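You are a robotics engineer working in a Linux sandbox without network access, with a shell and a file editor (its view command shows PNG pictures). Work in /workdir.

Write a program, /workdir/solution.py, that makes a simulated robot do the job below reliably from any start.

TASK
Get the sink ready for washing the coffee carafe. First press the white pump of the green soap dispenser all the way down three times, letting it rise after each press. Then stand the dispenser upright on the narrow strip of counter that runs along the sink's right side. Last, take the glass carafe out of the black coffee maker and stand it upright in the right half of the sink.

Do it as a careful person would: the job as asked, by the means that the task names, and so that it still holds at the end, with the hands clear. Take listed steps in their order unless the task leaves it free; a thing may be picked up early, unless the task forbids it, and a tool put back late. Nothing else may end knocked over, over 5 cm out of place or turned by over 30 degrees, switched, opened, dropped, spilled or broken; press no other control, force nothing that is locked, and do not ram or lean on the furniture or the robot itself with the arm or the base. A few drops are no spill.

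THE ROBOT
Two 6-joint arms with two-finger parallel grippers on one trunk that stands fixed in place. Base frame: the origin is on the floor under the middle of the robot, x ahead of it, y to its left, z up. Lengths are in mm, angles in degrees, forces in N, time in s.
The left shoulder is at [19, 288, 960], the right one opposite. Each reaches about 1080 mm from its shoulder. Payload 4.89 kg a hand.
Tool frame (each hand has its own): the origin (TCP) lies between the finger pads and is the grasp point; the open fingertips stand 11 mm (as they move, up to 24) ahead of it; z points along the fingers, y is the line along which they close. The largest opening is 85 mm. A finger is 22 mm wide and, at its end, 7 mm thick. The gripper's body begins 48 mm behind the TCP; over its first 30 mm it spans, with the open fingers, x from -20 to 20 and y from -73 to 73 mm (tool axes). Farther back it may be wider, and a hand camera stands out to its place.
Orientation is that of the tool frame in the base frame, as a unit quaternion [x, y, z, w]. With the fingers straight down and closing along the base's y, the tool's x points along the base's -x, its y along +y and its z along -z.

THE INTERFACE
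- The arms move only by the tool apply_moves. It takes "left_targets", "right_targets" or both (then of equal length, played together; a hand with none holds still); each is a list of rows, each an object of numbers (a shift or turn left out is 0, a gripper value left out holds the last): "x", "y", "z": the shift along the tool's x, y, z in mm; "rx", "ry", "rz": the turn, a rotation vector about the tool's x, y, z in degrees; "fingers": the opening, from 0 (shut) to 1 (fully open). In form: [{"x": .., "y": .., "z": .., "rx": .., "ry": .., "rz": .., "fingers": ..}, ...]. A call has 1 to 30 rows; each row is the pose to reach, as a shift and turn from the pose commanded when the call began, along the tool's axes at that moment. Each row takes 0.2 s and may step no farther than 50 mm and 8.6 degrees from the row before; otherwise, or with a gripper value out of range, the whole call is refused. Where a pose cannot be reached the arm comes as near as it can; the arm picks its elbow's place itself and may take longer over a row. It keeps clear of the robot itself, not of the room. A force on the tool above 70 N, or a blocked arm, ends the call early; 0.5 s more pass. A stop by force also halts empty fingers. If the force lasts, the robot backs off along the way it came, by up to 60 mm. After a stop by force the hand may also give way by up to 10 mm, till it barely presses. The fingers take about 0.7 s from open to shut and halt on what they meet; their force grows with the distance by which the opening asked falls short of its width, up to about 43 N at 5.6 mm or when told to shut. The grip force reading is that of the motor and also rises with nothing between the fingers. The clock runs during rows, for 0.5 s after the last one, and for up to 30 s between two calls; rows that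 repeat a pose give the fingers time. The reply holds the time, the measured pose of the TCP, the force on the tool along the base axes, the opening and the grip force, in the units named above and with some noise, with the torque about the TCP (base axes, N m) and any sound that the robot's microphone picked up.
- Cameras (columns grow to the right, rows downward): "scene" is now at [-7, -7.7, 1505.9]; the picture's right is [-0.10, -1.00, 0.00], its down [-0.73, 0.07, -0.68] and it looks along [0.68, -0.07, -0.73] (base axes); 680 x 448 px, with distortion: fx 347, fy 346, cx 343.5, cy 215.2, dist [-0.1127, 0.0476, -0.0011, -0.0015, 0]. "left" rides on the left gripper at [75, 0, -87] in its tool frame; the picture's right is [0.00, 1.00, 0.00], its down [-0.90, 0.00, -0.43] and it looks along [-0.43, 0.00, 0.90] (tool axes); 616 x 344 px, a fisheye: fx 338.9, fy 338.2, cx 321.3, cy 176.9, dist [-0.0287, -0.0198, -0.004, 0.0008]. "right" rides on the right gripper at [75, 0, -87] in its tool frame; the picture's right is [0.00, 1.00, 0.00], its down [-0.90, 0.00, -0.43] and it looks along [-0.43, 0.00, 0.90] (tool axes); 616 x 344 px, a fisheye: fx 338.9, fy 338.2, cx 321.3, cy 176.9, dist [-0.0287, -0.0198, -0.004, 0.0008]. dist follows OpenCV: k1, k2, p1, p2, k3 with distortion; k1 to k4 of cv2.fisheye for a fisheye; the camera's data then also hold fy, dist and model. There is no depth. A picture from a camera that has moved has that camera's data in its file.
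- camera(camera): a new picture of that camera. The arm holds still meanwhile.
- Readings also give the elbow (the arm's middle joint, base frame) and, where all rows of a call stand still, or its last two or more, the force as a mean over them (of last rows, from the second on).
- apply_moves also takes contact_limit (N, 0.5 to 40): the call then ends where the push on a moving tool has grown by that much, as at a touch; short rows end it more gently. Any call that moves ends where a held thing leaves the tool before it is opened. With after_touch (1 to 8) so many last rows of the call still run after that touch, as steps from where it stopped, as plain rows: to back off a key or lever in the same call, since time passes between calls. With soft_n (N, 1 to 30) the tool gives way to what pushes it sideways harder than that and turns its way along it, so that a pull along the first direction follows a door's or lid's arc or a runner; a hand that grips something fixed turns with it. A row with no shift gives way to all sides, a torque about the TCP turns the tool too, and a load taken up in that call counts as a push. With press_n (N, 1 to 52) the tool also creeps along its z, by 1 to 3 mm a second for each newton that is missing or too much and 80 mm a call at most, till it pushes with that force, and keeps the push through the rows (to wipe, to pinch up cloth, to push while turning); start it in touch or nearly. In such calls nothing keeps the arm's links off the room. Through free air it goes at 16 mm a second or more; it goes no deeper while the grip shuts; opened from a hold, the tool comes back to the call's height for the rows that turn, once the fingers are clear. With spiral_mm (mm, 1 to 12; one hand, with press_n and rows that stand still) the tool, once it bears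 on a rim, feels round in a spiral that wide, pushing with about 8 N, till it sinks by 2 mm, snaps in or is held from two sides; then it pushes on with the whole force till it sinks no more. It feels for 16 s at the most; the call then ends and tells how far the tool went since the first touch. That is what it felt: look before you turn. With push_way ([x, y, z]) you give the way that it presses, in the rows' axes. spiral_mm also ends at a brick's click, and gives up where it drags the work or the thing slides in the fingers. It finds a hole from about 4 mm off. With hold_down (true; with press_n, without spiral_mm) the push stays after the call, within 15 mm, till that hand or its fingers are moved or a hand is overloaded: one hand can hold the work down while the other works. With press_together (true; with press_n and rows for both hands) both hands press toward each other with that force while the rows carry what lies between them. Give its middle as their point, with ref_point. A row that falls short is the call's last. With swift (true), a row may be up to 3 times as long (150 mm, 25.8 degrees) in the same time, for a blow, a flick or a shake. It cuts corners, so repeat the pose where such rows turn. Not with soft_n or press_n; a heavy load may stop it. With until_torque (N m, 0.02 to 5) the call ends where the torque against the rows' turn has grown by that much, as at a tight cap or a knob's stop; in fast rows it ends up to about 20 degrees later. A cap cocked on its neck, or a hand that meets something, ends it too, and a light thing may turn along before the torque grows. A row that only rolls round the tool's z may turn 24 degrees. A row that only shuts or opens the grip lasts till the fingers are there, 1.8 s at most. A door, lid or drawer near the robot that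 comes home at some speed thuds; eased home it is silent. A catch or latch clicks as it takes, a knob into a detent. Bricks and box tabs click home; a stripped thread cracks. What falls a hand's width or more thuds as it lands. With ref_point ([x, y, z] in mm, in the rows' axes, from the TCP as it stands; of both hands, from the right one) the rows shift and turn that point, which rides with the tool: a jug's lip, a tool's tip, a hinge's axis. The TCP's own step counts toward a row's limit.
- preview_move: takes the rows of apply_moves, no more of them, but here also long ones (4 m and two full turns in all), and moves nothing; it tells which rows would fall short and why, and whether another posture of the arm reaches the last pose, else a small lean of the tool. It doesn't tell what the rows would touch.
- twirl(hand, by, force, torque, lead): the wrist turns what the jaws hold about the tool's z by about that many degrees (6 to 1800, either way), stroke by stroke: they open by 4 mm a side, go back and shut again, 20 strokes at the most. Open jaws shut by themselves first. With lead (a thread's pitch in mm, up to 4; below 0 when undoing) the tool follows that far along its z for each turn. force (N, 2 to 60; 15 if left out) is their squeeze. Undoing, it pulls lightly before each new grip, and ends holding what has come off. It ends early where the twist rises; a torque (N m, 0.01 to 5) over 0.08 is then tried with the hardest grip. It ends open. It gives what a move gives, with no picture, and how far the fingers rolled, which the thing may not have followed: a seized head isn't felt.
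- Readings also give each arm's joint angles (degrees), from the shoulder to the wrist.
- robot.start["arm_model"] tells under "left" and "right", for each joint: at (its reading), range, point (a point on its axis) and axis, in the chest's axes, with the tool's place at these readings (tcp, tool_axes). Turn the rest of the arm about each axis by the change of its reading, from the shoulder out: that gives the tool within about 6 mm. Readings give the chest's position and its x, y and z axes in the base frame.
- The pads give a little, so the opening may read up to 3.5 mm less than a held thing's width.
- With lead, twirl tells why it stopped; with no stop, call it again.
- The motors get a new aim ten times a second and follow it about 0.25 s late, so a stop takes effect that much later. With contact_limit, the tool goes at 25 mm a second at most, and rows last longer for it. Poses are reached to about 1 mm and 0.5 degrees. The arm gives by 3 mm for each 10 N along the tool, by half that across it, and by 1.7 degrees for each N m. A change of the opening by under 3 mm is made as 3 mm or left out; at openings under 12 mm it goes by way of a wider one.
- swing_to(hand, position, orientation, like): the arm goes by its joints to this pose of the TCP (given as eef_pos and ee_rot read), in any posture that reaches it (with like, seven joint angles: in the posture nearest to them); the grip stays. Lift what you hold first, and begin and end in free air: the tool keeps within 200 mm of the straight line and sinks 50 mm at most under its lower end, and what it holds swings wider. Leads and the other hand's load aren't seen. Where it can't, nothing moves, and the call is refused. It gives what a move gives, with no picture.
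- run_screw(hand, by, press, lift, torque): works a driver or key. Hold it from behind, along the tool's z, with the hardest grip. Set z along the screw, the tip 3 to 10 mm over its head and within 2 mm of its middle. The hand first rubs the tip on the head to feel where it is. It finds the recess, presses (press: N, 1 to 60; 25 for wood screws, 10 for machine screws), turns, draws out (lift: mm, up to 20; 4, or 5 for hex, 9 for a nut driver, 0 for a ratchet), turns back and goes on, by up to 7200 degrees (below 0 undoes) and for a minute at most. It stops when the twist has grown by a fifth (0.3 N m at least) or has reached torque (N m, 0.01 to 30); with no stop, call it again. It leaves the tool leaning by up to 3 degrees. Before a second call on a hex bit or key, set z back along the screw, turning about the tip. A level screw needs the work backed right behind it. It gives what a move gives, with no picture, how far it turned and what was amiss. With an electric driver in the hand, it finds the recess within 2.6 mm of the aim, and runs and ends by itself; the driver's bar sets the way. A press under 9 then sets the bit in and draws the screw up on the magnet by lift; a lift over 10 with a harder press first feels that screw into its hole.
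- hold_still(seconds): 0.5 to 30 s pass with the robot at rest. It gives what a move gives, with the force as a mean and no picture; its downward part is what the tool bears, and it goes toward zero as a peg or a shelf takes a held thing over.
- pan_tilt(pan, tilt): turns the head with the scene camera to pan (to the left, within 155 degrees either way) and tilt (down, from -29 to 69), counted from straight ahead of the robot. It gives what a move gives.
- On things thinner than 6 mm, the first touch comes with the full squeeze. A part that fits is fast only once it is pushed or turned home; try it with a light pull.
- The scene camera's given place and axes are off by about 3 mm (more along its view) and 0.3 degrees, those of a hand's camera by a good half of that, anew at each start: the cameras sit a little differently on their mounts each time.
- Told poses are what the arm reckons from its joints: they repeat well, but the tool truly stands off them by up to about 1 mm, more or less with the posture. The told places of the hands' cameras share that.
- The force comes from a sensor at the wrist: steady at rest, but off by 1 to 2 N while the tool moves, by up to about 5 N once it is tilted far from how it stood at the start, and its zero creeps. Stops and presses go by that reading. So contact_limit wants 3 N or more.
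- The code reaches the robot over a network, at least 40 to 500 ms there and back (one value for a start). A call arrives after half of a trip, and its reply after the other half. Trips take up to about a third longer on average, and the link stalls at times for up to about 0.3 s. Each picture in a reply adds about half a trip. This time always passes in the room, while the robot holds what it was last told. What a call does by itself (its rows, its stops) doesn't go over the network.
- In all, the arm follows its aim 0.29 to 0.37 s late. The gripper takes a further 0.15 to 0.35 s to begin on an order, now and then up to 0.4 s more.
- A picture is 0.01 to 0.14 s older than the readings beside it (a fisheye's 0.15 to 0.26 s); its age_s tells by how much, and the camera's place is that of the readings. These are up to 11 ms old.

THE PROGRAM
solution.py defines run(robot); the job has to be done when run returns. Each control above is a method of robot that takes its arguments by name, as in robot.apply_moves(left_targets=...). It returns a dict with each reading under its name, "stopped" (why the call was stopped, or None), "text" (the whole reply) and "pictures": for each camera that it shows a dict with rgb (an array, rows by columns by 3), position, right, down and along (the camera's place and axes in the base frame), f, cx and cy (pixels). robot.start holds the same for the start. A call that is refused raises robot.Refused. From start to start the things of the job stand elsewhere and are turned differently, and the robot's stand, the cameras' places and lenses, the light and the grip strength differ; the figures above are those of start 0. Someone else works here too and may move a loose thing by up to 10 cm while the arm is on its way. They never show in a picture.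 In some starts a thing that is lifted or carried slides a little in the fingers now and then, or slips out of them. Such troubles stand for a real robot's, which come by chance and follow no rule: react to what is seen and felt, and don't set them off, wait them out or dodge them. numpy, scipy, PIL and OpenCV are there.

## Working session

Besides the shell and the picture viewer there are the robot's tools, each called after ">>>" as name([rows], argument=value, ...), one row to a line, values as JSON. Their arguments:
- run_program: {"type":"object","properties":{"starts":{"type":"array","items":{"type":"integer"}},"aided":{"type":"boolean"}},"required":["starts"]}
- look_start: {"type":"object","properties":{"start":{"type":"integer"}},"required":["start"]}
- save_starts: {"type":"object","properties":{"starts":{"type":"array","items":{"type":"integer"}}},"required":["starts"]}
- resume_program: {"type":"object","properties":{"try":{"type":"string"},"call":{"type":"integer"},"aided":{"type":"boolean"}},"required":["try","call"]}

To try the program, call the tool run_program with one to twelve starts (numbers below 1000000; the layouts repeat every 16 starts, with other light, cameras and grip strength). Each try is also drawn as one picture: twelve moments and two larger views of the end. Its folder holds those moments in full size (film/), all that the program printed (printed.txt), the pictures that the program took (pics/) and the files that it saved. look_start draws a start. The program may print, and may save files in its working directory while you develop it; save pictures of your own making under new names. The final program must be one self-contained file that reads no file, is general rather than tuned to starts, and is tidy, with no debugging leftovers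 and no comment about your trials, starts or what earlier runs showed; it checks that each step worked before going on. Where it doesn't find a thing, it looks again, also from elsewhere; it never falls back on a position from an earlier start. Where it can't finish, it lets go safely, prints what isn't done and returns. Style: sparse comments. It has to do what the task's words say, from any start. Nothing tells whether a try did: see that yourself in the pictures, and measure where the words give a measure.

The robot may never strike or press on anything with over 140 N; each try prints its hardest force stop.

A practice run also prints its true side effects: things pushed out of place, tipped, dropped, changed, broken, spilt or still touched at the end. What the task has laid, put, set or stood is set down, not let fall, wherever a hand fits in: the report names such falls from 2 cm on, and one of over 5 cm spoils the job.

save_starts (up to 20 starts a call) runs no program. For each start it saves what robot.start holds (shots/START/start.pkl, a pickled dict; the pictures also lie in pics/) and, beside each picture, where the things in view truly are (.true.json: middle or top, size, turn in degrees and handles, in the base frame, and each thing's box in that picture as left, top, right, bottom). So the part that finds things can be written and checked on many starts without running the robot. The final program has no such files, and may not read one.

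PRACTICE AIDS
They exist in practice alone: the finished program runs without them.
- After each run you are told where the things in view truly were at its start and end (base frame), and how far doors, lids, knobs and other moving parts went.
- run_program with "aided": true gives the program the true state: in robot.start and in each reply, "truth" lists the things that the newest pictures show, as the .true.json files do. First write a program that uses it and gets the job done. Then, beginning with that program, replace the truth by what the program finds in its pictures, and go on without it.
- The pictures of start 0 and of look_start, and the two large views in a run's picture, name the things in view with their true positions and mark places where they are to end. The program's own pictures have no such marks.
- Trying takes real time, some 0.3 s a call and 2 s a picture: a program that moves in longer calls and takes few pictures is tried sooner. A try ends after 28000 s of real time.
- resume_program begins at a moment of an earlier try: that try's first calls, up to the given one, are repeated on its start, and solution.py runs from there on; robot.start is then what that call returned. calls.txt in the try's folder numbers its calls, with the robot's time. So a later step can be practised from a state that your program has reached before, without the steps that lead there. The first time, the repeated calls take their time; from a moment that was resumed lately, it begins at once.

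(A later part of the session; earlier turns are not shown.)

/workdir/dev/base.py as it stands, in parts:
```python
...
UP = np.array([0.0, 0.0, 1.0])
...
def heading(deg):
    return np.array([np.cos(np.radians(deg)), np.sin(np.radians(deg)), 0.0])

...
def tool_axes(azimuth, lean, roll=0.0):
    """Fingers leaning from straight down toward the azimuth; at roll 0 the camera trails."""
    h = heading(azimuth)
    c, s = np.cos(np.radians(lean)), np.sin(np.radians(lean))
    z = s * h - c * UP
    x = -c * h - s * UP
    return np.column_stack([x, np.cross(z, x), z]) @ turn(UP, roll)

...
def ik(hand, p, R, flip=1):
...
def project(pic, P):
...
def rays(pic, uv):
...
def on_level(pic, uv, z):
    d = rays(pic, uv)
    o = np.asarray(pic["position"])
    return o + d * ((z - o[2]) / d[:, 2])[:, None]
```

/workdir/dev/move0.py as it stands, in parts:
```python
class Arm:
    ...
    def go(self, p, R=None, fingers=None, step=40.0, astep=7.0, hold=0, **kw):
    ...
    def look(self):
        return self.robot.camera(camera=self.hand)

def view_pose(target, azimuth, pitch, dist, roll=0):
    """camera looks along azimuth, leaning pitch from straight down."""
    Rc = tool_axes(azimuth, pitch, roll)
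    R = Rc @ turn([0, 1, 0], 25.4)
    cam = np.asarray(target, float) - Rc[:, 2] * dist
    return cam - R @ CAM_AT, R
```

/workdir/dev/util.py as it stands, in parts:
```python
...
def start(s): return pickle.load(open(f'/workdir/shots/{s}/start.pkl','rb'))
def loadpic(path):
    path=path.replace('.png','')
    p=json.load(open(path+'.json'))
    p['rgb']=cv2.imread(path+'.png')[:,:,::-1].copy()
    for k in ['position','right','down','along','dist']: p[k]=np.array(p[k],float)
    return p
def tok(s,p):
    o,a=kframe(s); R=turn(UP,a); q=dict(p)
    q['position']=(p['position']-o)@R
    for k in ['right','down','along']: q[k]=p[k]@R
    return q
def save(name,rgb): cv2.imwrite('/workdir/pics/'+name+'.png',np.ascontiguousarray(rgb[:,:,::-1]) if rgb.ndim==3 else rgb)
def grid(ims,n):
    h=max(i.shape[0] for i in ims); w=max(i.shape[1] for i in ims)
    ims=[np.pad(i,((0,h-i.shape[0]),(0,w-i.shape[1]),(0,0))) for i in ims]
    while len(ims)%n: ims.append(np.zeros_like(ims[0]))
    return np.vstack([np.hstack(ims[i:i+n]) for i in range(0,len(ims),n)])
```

View /workdir/pics/o.png

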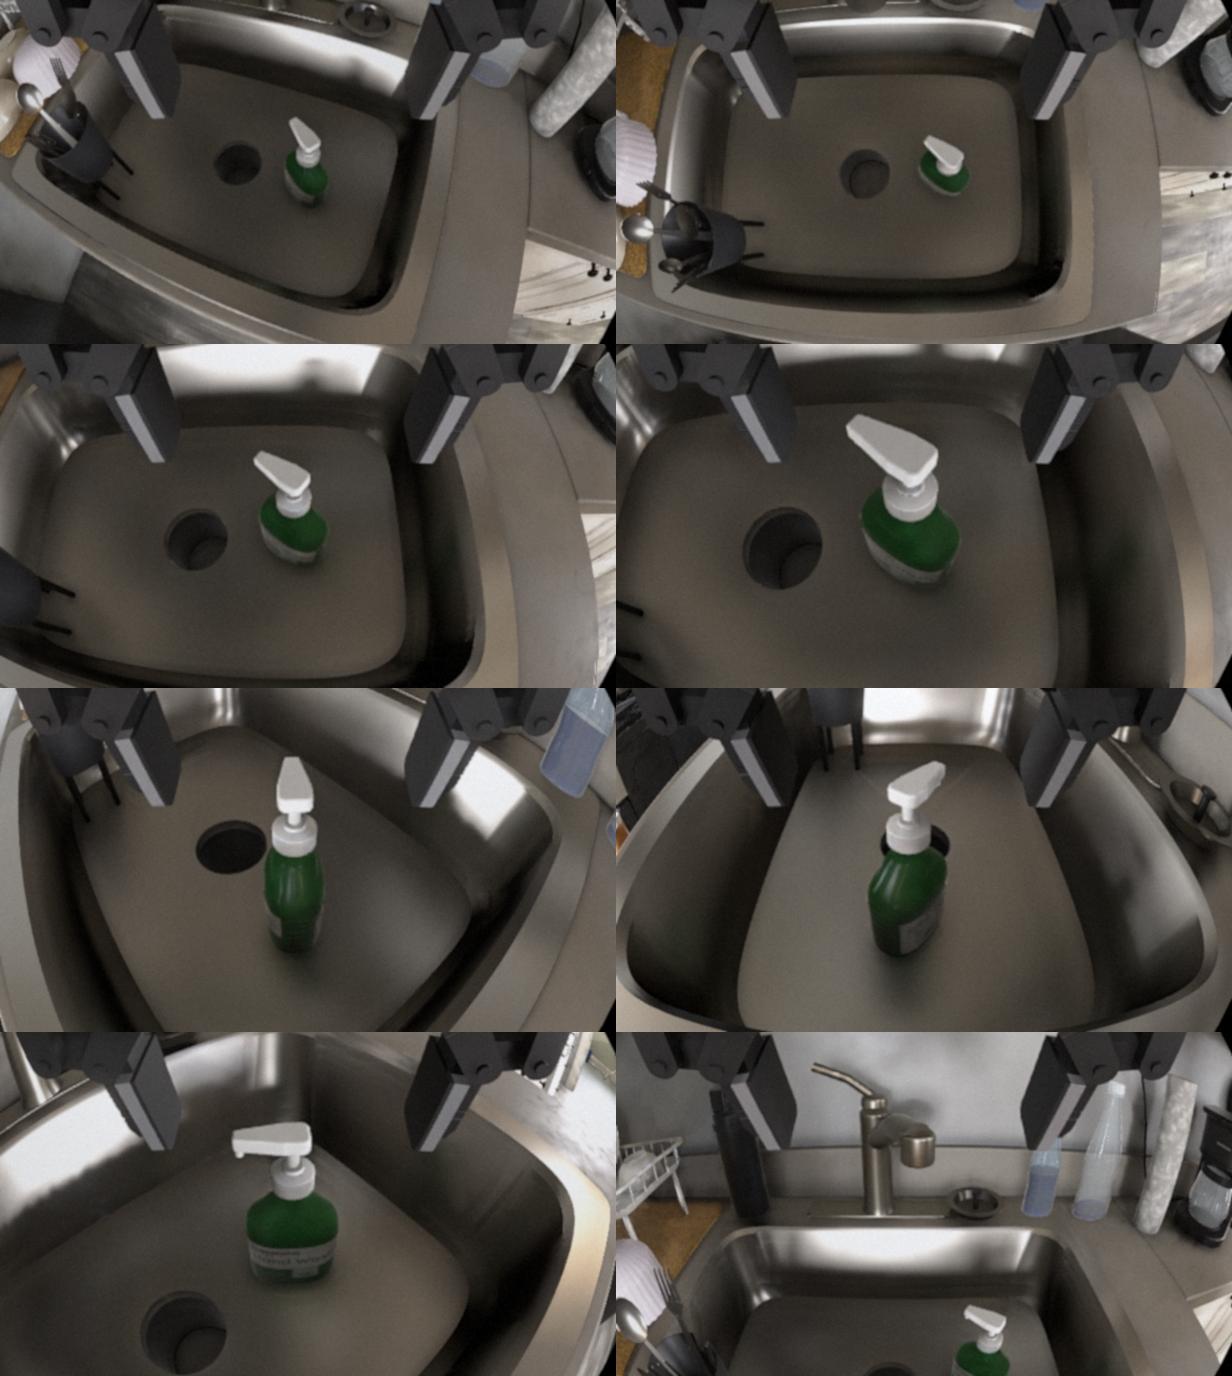

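View /workdir/pics/o2.png

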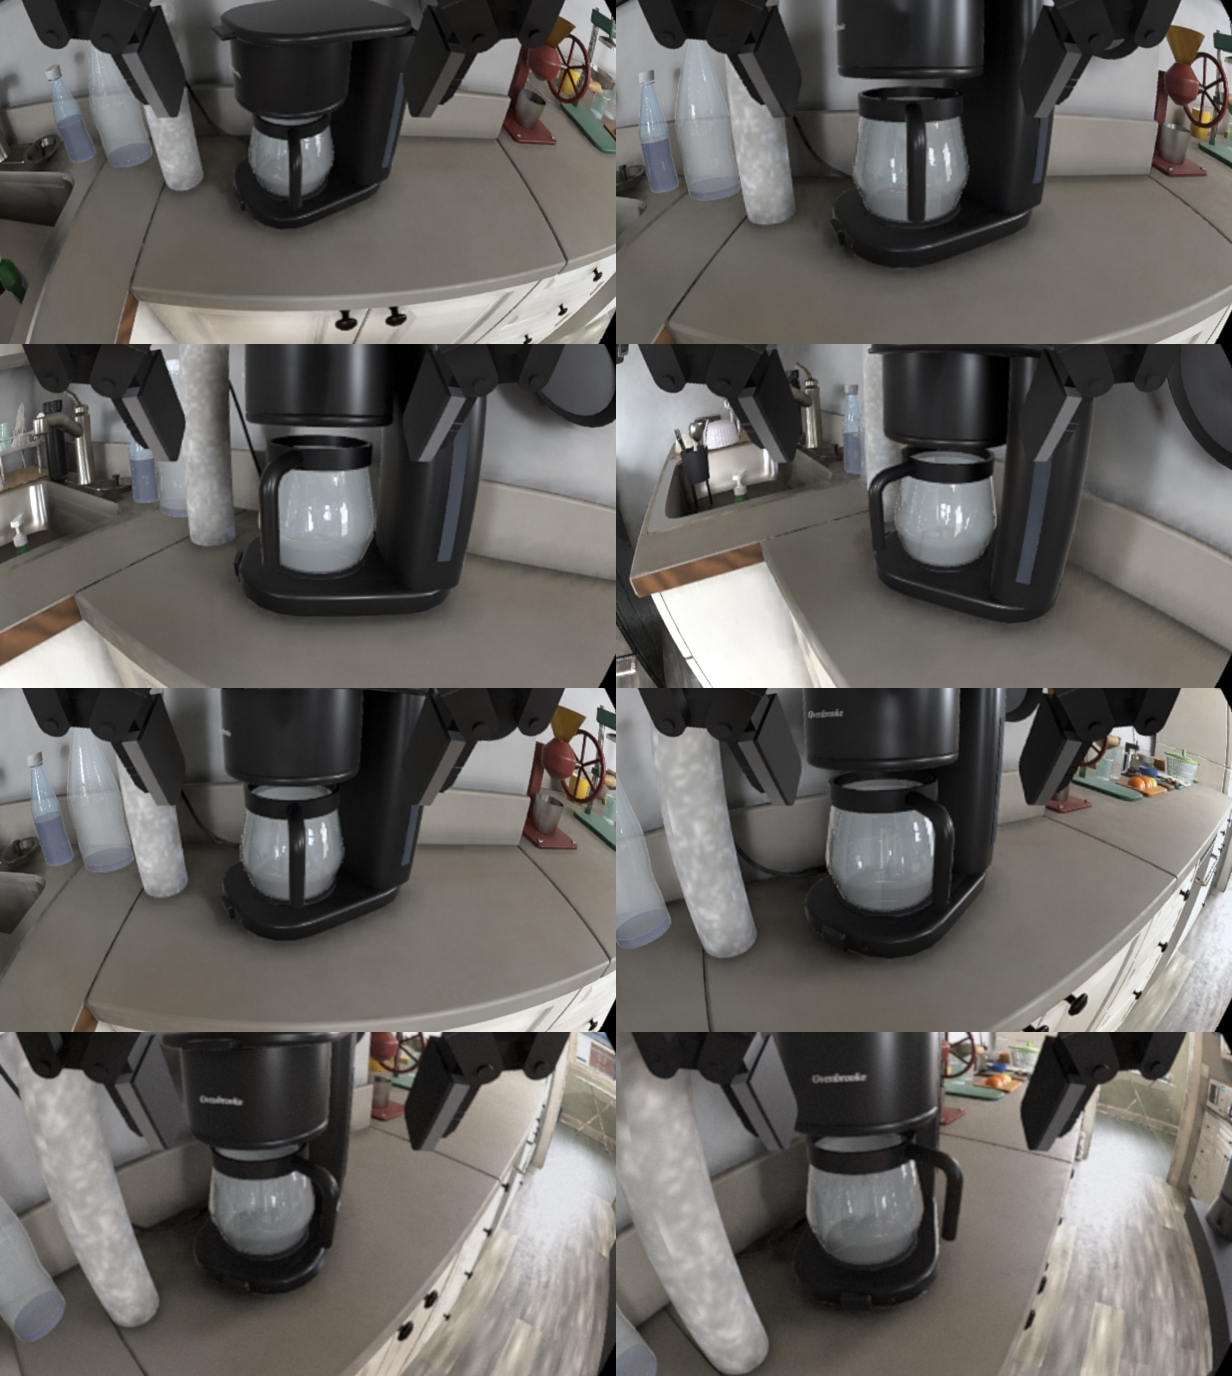

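```bash
cd /workdir/dev; cat >> util.py <<'E'
def plane(p,o,ax,ay,xr,yr,sc,g=10):
    xs=np.arange(xr[0],xr[1],1/sc); ys=np.arange(yr[1],yr[0],-1/sc)
    X,Y=np.meshgrid(xs,ys)
    uv=project(p,np.asarray(o)+X[...,None]*ax+Y[...,None]*ay).astype(np.float32)
    im=cv2.remap(p['rgb'],uv[...,0],uv[...,1],cv2.INTER_CUBIC)
    im=(255*(im/255.)**0.65).astype(np.uint8)
    if g:
      for x in range(int(np.ceil(xr[0]/g))*g,int(xr[1]),g):
        for y in range(int(np.ceil(yr[0]/g))*g,int(yr[1]),g):
            c=(int((x-xr[0])*sc),int((yr[1]-y)*sc))
            big=x%(5*g)==0 and y%(5*g)==0
            cv2.circle(im,c,2 if big else 0,(255,0,0) if big else (0,255,255),-1)
            if big and (x==0): cv2.putText(im,str(y),(2,c[1]),0,0.4,(255,255,0))
            if big and y-5*g<yr[0]: cv2.putText(im,str(x),(c[0],im.shape[0]-3),0,0.4,(255,255,0))
    return im
def tri(obs):
    A=np.zeros((3,3));b=np.zeros(3)
    for p,uv in obs:
        d=rays(p,uv)[0];M=np.eye(3)-np.outer(d,d);A+=M;b+=M@p['position']
    X=np.linalg.solve(A,b)
    return X,[float(np.linalg.norm(project(p,X)-uv).round(1)) for p,uv in obs]
E
python3 - <<'E'
from util import *
P=lambda n:tok(2,loadpic(glob.glob(f'/workdir/runs/003_start2/pics/{n:03d}_*.png')[0]))
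ims=[plane(P(16),[52,251,0],heading(54),UP,(-60,60),(750,940),3.2),plane(P(11),[52,251,0],heading(144),UP,(-60,60),(750,940),3.2),plane(P(9),[52,251,925],heading(54),heading(144),(-60,60),(-95,95),3.2)]
a=grid(ims,3)
ims=[plane(P(41),[220.5,-279,0],heading(183),UP,(-70,120),(900,1100),2.6),plane(P(29),[220.5,-279,0],heading(183),UP,(-70,120),(900,1100),2.6),plane(P(25),[128,-284,0],heading(273),UP,(-50,50),(900,1100),2.6)]
save('o',grid([a,grid(ims,3)[:,:1260]],1))
E
```

```text
(no output)
```

View /workdir/pics/o.png

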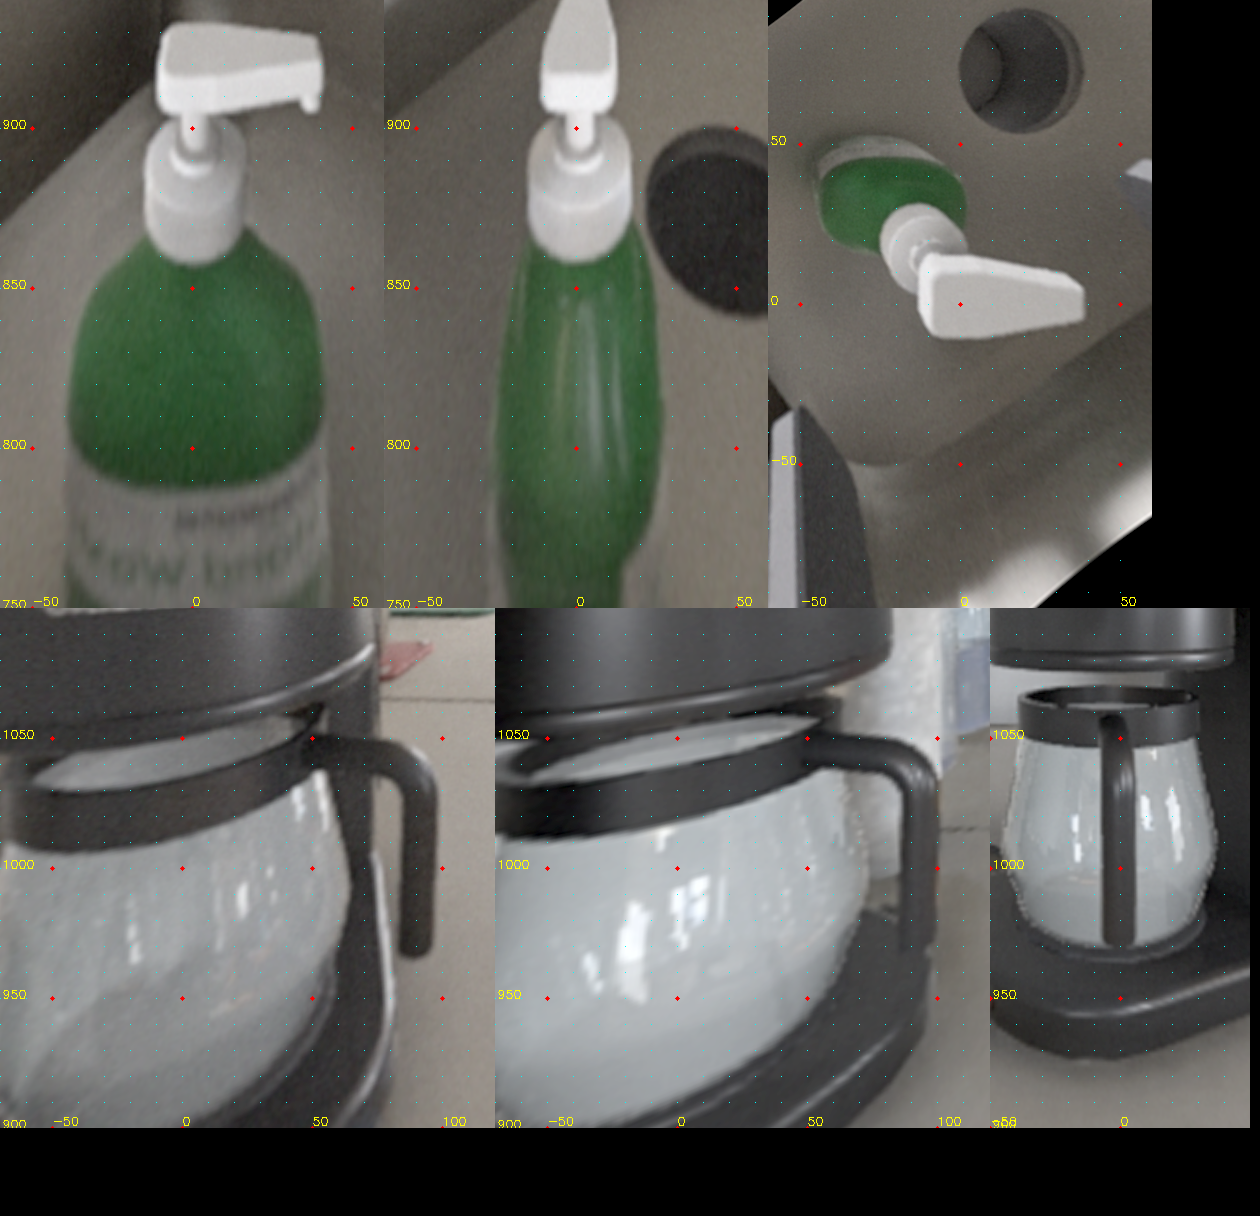

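```bash
cd /workdir/dev; python3 - <<'E'
from util import *
P=lambda n:tok(2,loadpic(glob.glob(f'/workdir/runs/003_start2/pics/{n:03d}_*.png')[0]))
def big(im,k=2):
    im=cv2.resize((255*(im/255.)**0.7).astype(np.uint8),None,fx=k,fy=k,interpolation=cv2.INTER_CUBIC)
    for x in range(0,im.shape[1]//k,50):
        for y in range(0,im.shape[0]//k,50):
            cv2.circle(im,(x*k,y*k),1,(255,0,0),-1)
    return im
a=big(P(44)['rgb'][:300]); b=big(P(46)['rgb'][150:])
save('o',grid([a,b],1))
save('o2',grid([big(P(19)['rgb'][::-1,::-1]),big(P(4)['rgb'][::-1,::-1])],1))
E
```

```text
(no output)
```

View /workdir/pics/o.png

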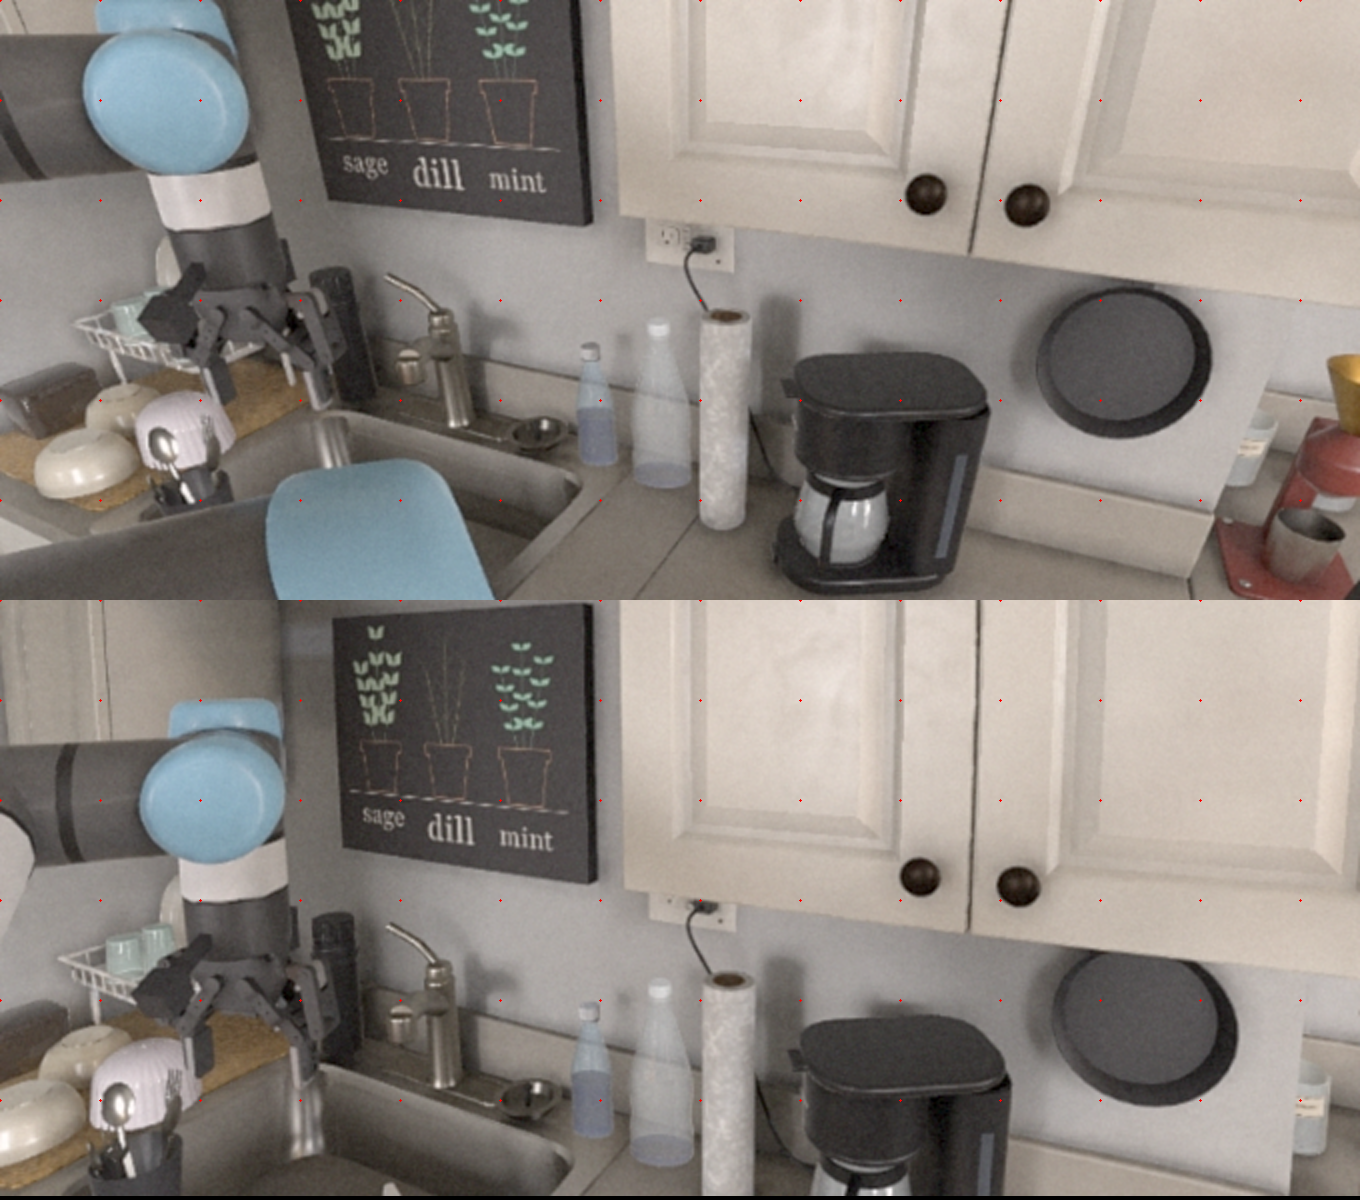

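View /workdir/pics/o2.png

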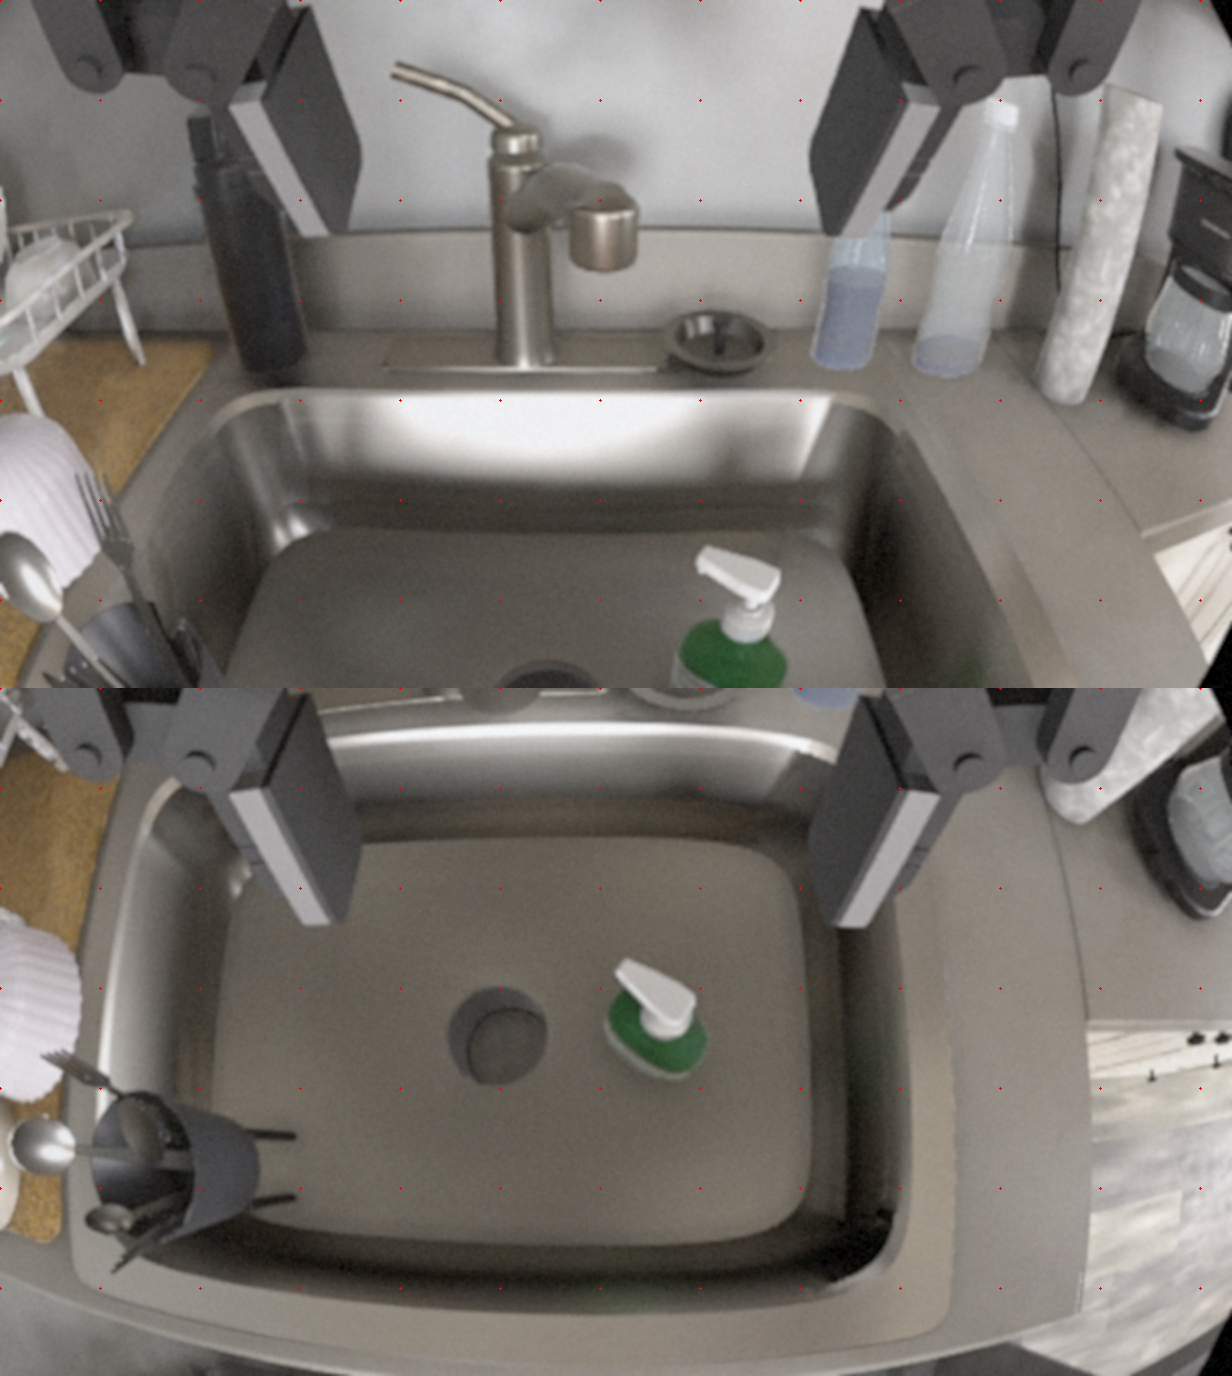

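```bash
cd /workdir/dev; python3 - <<'E'
from util import *
np.set_printoptions(precision=0,suppress=True)
P=lambda n:tok(2,loadpic(glob.glob(f'/workdir/runs/003_start2/pics/{n:03d}_*.png')[0]))
p44,p19,p4=P(44),P(19),P(4)
a=lambda x,y:(p44,np.array([x/2-.25,y/2-.25]))
b=lambda x,y:(p19,np.array([615-x/2+.25,343-y/2+.25]))
c=lambda x,y:(p4,np.array([615-x/2+.25,343-(y-688)/2+.25]))
print('spout',tri([a(409,370),b(603,240)]))
print('lever tip',tri([a(388,277),b(395,68)]))
print('faucet top',tri([a(440,315),b(517,135)]))
print('bottle1',tri([a(590,346),b(868,190)]),on_level(*a(598,458),910))
print('bottle2',tri([a(658,324),b(1001,106)]),on_level(*a(661,474),910))
print('spoon',tri([a(163,445),b(25,578),c(42,1145)]))
print('fork',tri([a(208,418),b(90,478),c(48,1055)]))
print('caddy legs',on_level(*c(295,1136),760),on_level(*c(293,1197),760))
print('caddy rim',tri([b(135,605),c(130,1093)]))
print('drain',on_level(*c(497,1035),760),on_level(*c(447,1035),760))
print('floor',on_level(p4,[c(*x)[1] for x in [(600,838),(808,1035),(600,1242),(213,1035),(785,865),(790,1220)]],760))
print('rim',on_level(p4,[c(*x)[1] for x in [(600,725),(912,1035),(600,1310),(102,1035),(880,1275),(950,1035),(1088,1100),(1080,1310),(1090,1020),(1200,1020),(600,1372),(600,1355)]],912))
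print('back',on_level(*b(450,330),910),on_level(*b(718,345),915))
# wall cabinet via scene pictures of different stands
S=lambda s:tok(s,start(s)['pictures']['scene'])
k=[(S(2),np.array([427,487-448.])),(S(3),np.array([1274-680,498-448.])),(S(8),np.array([496,43.])),(S(9),np.array([1111-680,93.])),(S(10),np.array([393,497-448.])),a(926,193),(S(12),np.array([469,140.]))]
print('knob',tri(k))
k=[(S(2),np.array([273,505-448.])),(S(9),np.array([970-680,105.])),(S(10),np.array([270,513-448.])),a(620,215),(S(8),np.array([353,53.])),(S(12),np.array([367,141.]))]
print('corner',tri(k))
for n in [25,27,32,34,41]: print(P(n)['position'])
E
```

```text
spout (array([ 168.,  341., 1077.]), [0.1, 0.1])
lever tip (array([ 294.,  487., 1162.]), [1.2, 2.4])
faucet top (array([ 308.,  402., 1104.]), [0.7, 1.4])
bottle1 (array([ 310.,  124., 1082.]), [4.8, 8.6]) [[305. 119. 910.]]
bottle2 (array([ 298.,    6., 1156.]), [0.2, 0.3]) [[306.  10. 910.]]
spoon (array([-52., 646., 995.]), [2.6, 3.0, 2.0])
fork (array([   5.,  609., 1022.]), [3.0, 2.8, 4.8])
caddy legs [[-35. 558. 760.]] [[-90. 560. 760.]]
caddy rim (array([-14., 611., 941.]), [1.7, 1.4])
drain [[ 54. 378. 760.]] [[ 54. 420. 760.]]
floor [[ 232.  291.  760.]
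 [  53.  114.  760.]
 [-117.  293.  760.]
 [  54.  653.  760.]
 [ 210.  123.  760.]
 [-104.  133.  760.]]
rim [[ 251.  293.  912.]
 [  30.   90.  912.]
 [-136.  295.  912.]
 [  30.  667.  912.]
 [-125.  116.  912.]
 [  29.   60.  912.]
 [ -22.  -73.  912.]
 [-187.  -74.  912.]
 [  39.  -82.  912.]
 [  39. -257.  912.]
 [-177.  295.  912.]
 [-165.  295.  912.]]
back [[354. 480. 910.]] [[317. 234. 915.]]
knob (array([  53., -347., 1407.]), [3.3, 2.7, 1.9, 1.7, 2.0, 3.3, 2.2])
corner (array([ 182.,  -11., 1327.]), [1.6, 1.4, 2.1, 1.1, 4.3, 1.4])
[ -95. -280. 1096.]
[ -59. -412. 1095.]
[-108. -279. 1161.]
[ -51. -153. 1118.]
[  39.  -54. 1151.]
```

```bash
cd /workdir/dev && cat > ex2.py <<'E'

def run(robot):
    np.set_printoptions(precision=1, suppress=True)
    o = np.array([530., 465, 0])
    L, Rr = Arm(robot, "left"), Arm(robot, "right")
    Rr.go([330, -250, 1250], tool_axes(0, 0))
    L.go([420, 130, 1100], tool_axes(0, 0))
    p, R = view_pose([420, 130, 1240], 90, 88, 400)
    print(p, ik("right", p, R))
    Rr.go(p, R); Rr.look()
    robot.pan_tilt(pan=15, tilt=25); robot.camera(camera="scene")
    L.go([420, 130, 1100], tool_axes(-90, 0)); Rr.look(); robot.camera(camera="scene")
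    L.go([400, 600, 1250], tool_axes(0, 0))
    Rr.go([330, -250, 1250], tool_axes(0, 30))
    for hand, tgt, az, pi, d in [(Rr, o + [80, -200, 1350], 70, 95, 560), (L, o + [80, -150, 1350], -70, 95, 600)]:
        p, R = view_pose(tgt, az, pi, d)
        print(p - o, ik(hand.hand, p, R))
        hand.go(p, R); hand.look()
    D = np.array([582., 716, 925])
    R = tool_axes(54, 0)
    L.go(D + [0, 0, 200], R, fingers=0)
    L.go(D + [0, 0, 45], R)
    L.look()
    for z in [34, 30, 28, 26, 24, 22, 20, 18, 16, 14, 12, 10, 8, 6, 4, 2]:
        r = L.go(D + [0, 0, z], R, hold=2)
        print(z, L.p - D, r["left_force"], [t["now"] for t in r["truth"] if "pump" in t["name"]], r["left_opening"], r.get("sound"))
        if r["left_force"][2] > 35: break
    print(r["text"])
    L.look()
    L.go(D + [0, 0, 40], R)
    L.look()
    L.go(D + [0, 0, 60], R, fingers=0.7)
    L.go(D + [0, 0, -27], R, step=15)
    L.look()
    r = L.go(D + [0, 0, -27], R, fingers=0, hold=4)
    print(r["text"])
    r = L.go(D + [0, 0, 0], R, hold=3, step=10); print(r["left_force"], r["left_opening"])
    L.look()
    r = L.go(D + [0, 0, 160], R, hold=3, step=25); print(r["left_force"], r["left_opening"])
    S = o + [0, 0, 898 + 150]
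    L.go([S[0], S[1], 1085], tool_axes(0, 0), step=25)
    L.look()
    L.go(S + [0, 0, 10], hold=2)
    r = L.go(S + [0, 0, -10], step=4, contact_limit=4); print(r["text"])
    L.go(L.p, fingers=0.7, hold=3)
    L.go(L.p + [0, 0, 100]); L.look()
E
cat base.py move0.py ex2.py > ../solution.py
```

```text
(no output)
```

>>> run_program(starts=[2], aided=true)

```text
start 2: the program ran to its end; ended at 75 s after 50 calls; force stops 0; side effects: hand soap pump was pressed out of turn; picture: runs/004_start2/film.png
truly, at the start (base frame, mm): soap dispenser pump middle [588.0, 724.0, 918.0], slid to -0.0 (shut 0.0, open 13.0); soap dispenser middle [582.0, 716.0, 828.0], turned -126.0 degrees; sink counter top [530.0, 465.0, 910.0], turned -90.0 degrees; coffee carafe middle [727.0, 185.0, 997.0], turned -177.0 degrees; kitchen sink top [590.0, 689.0, 760.0], turned -90.0 degrees; coffee maker lid middle [765.0, 156.0, 1161.0], turned to -0.0 degrees (shut 0.0, open 58.0)
truly, at the end (base frame, mm): soap dispenser pump middle [539.0, 465.0, 1068.0], slid to -0.0 (shut 0.0, open 13.0); soap dispenser middle [529.0, 465.0, 978.0], turned 180.0 degrees; sink counter top [530.0, 465.0, 910.0], turned -90.0 degrees; coffee carafe middle [727.0, 185.0, 997.0], turned -177.0 degrees; kitchen sink top [590.0, 689.0, 760.0], turned -90.0 degrees; paper towel roll middle [775.0, 355.0, 1057.0], turned -90.0 degrees; lid middle [825.0, 472.0, 1153.0], turned -75.0 degrees; lid middle [830.0, 585.0, 1096.0], turned -80.0 degrees; soap refill bottle middle [825.0, 472.0, 1034.0], turned -75.0 degrees; coffee maker switch middle [711.0, 256.0, 927.0], turned to -0.0 degrees (shut 0.0, open 14.0); drip coffee maker cord middle [846.0, 332.0, 1055.0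]; dish soap bottle middle [830.0, 585.0, 1007.0], turned -80.0 degrees; drip coffee maker plug middle [882.0, 432.0, 1255.0], turned -90.0 degrees; coffee maker lid middle [765.0, 156.0, 1161.0], turned to -0.0 degrees (shut 0.0, open 58.0); drip coffee maker middle [763.0, 157.0, 1032.0], turned -152.0 degrees; mug cabinet right door middle [594.0, -73.0, 1738.0], turned to 0.0 degrees (shut 0.0, open 105.0)
truly, parts that move: soap dispenser pump slides from 0 (shut) to 13 (open) mm: -0 at the start, -0 to 13 on the way, -0 at the end; coffee maker lid turns from 0 (shut) to 58 (open) degrees: -0 at the start, -0 to -0 on the way, -0 at the end; coffee maker switch turns from 0 (shut) to 14 (open) degrees: -0 at the start, -0 to -0 on the way, -0 at the end; mug cabinet right door turns from 0 (shut) to 105 (open) degrees: 0 at the start, 0 to 0 on the way, 0 at the end; faucet lever turns from 0 (shut) to 28 (open) degrees: -0 at the start, -0 to -0 on the way, -0 at the end; outlet reset button slides from 0 (shut) to 3 (open) mm: 3 at the start, 3 to 3 on the way, 3 at the end; outlet test button slides from 0 (shut) to 3 (open) mm: -0 at the start, -0 to -0 on the way, -0 at the end
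 0.464]
right_force: [-3.5, 0.5, 0.1]
right_mean force: [-3.47, 0.52, 0.25]
right_wrist_torque: [-0.03, -0.09, -0.42]
right_opening: 85.3
right_finger_force: 0.1
right_joint angles: [-15.7, -26.6, 0.0, 106.9, 90.8, 21.0, -78.3]
right_elbow: [-121.0, -362.1, 1340.0]
left joints allow a turn about the tool's z of: [180.0, -160.0]
chest position: [-0.4, -1.0, 960.0]
chest axes: [[1.0, 0.0, 0.0008], [0.0, 1.0, 0.001], [-0.0008, -0.001, 1.0]]
head pan, tilt: [15.1, 25.1]
t: 60.9
left_eef_pos: [583.0, 716.6, 897.5]
left_ee_rot: [-0.454, 0.891, 0.003, 0.0]
left_force: [-0.4, -0.3, 0.6]
left_mean force: [-0.27, -0.25, 0.42]
left_wrist_torque: [0.04, -0.06, 0.02]
left_opening: 30.9
left_finger_force: 40.8
left_joint angles: [-42.3, 21.8, 0.0, 101.4, 123.4, 90.3, 11.7]
left_elbow: [181.9, 521.1, 1355.0]
right_eef_pos: [455.9, -156.9, 1339.5]
right_ee_rot: [-0.471, 0.674, 0.33, 0.464]
right_force: [-3.7, 0.9, -0.3]
right_mean force: [-3.58, 0.96, -0.18]
right_wrist_torque: [0.0, -0.12, -0.47]
right_opening: 85.3
right_finger_force: 0.0
right_joint angles: [-15.7, -26.6, 0.0, 106.9, 90.8, 21.0, -78.3]
right_elbow: [-121.0, -362.1, 1340.0]
left joints allow a turn about the tool's z of: [180.0, -160.0]
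chest position: [-0.1, -0.0, 960.1]
chest axes: [[1.0, 0.0, 0.0], [0.0, 1.0, 0.0], [0.0, 0.0, 1.0]]
head pan, tilt: [15.1, 25.1]
[0.2, -0.3, -2.9] 30.9
[0.1, -0.6, -2.7] 30.9
STOP stopped in row 5 (left hand): the force on the tool changed by as much as was asked; the commanded pose now lies on the row's line, as far along as the tool got
t: 71.5
left_eef_pos: [529.9, 464.8, 1047.5]
left_ee_rot: [0.0, 1.0, 0.003, 0.002]
left_force: [0.2, -0.2, -2.1]
left_wrist_torque: [0.01, 0.05, 0.02]
left_opening: 30.9
left_finger_force: 40.0
left_joint angles: [-21.8, -3.9, 0.0, 107.9, 104.3, 90.2, -21.8]
left_elbow: [35.9, 403.0, 1384.0]
right_eef_pos: [456.0, -156.9, 1339.5]
right_ee_rot: [-0.471, 0.674, 0.33, 0.464]
right_force: [-3.7, 1.3, -0.2]
right_wrist_torque: [-0.03, -0.12, -0.49]
right_opening: 85.3
right_finger_force: 0.0
right_joint angles: [-15.7, -26.6, 0.0, 106.9, 90.8, 21.0, -78.3]
right_elbow: [-121.0, -362.1, 1340.0]
left joints allow a turn about the tool's z of: [150.0, -190.0]
chest position: [-0.1, -0.0, 960.1]
chest axes: [[1.0, 0.0, 0.0], [0.0, 1.0, 0.0], [0.0, 0.0, 1.0]]
head pan, tilt: [15.1, 25.1]
stopped in row 5 (left hand): the force on the tool changed by as much as was asked; the commanded pose now lies on the row's line, as far along as the tool got
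```

```bash
cd /workdir; head -22 runs/004_start2/printed.txt; ls runs/004_start2/pics/*.png | xargs -n1 basename | tr '\n' ' '; cd dev; python3 - <<'E'
from util import *
f=sorted(glob.glob('/workdir/runs/004_start2/pics/*.png'))[3:]
ims=[loadpic(x)['rgb'] for x in f]
ims=[i[::-1,::-1] if i.shape[0]==344 else i[50:394,32:648] for i in ims]
save('o',grid([(255*(i/255.)**0.7).astype(np.uint8) for i in ims],3))
E
```

```text
[ 420.  -158.  1280.5] [ -14.2  -19.    98.3   54.    30.6 -118.8]
[ -74.  -623.  1341.2] [-15.9 -26.8 106.9  91.1  20.8 -78.3]
[ -87.6  310.5 1337.7] [ -73.8   38.6   17.    -9.6   56.4 -165.7]
34 [-0.4 -0.6 34.2] [0.0, -0.2, 0.8] [-0.0] 0.0 None
30 [ 0.4  0.5 29.5] [-0.3, -0.5, 0.5] [-0.0] 0.0 None
28 [ 0.6  0.1 28. ] [0.1, -0.1, 0.5] [-0.0] 0.0 None
26 [-0.6  0.1 26.1] [0.1, -0.5, 0.3] [-0.0] 0.0 None
24 [ 0.7  0.1 24. ] [0.2, -0.6, 0.8] [0.0] 0.0 None
22 [-0.3 -0.2 22.7] [0.4, 0.0, 2.0] [1.3] 0.0 None
20 [-0.1 -0.1 20.4] [-0.5, -0.5, 4.1] [3.2] 0.0 None
18 [ 0.1 -0.2 19.1] [-0.3, -0.2, 5.7] [4.9] 0.0 None
16 [-0.1  0.  17.2] [-0.5, -0.2, 7.9] [6.5] 0.0 None
14 [ 0.2  0.  14.9] [-0.7, -0.5, 10.3] [8.8] 0.0 None
12 [-0.1  0.4 13.5] [0.7, -0.2, 11.6] [10.2] 0.0 None
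10 [ 0.2  0.2 10.8] [0.4, -1.3, 14.5] [12.6] 0.0 None
8 [ 0.4  0.  10.4] [-0.5, 1.1, 18.9] [13.0] 0.0 None
6 [ 0.3  0.1 10.4] [-2.1, -0.2, 29.2] [13.0] 0.0 None
4 [ 0.3  0.2 10.3] [-1.2, -0.4, 41.7] [13.0] 0.0 None
t: 54.3
left_eef_pos: [582.3, 716.2, 935.3]
left_ee_rot: [-0.454, 0.891, 0.0, 0.001]
left_force: [-1.2, -0.4, 41.7]
000_left.png 000_right.png 000_scene.png 005_right.png 008_scene.png 010_right.png 011_scene.png 016_right.png 019_left.png 023_left.png 042_left.png 044_left.png 048_left.png 052_left.png 056_left.png 062_left.png 
```

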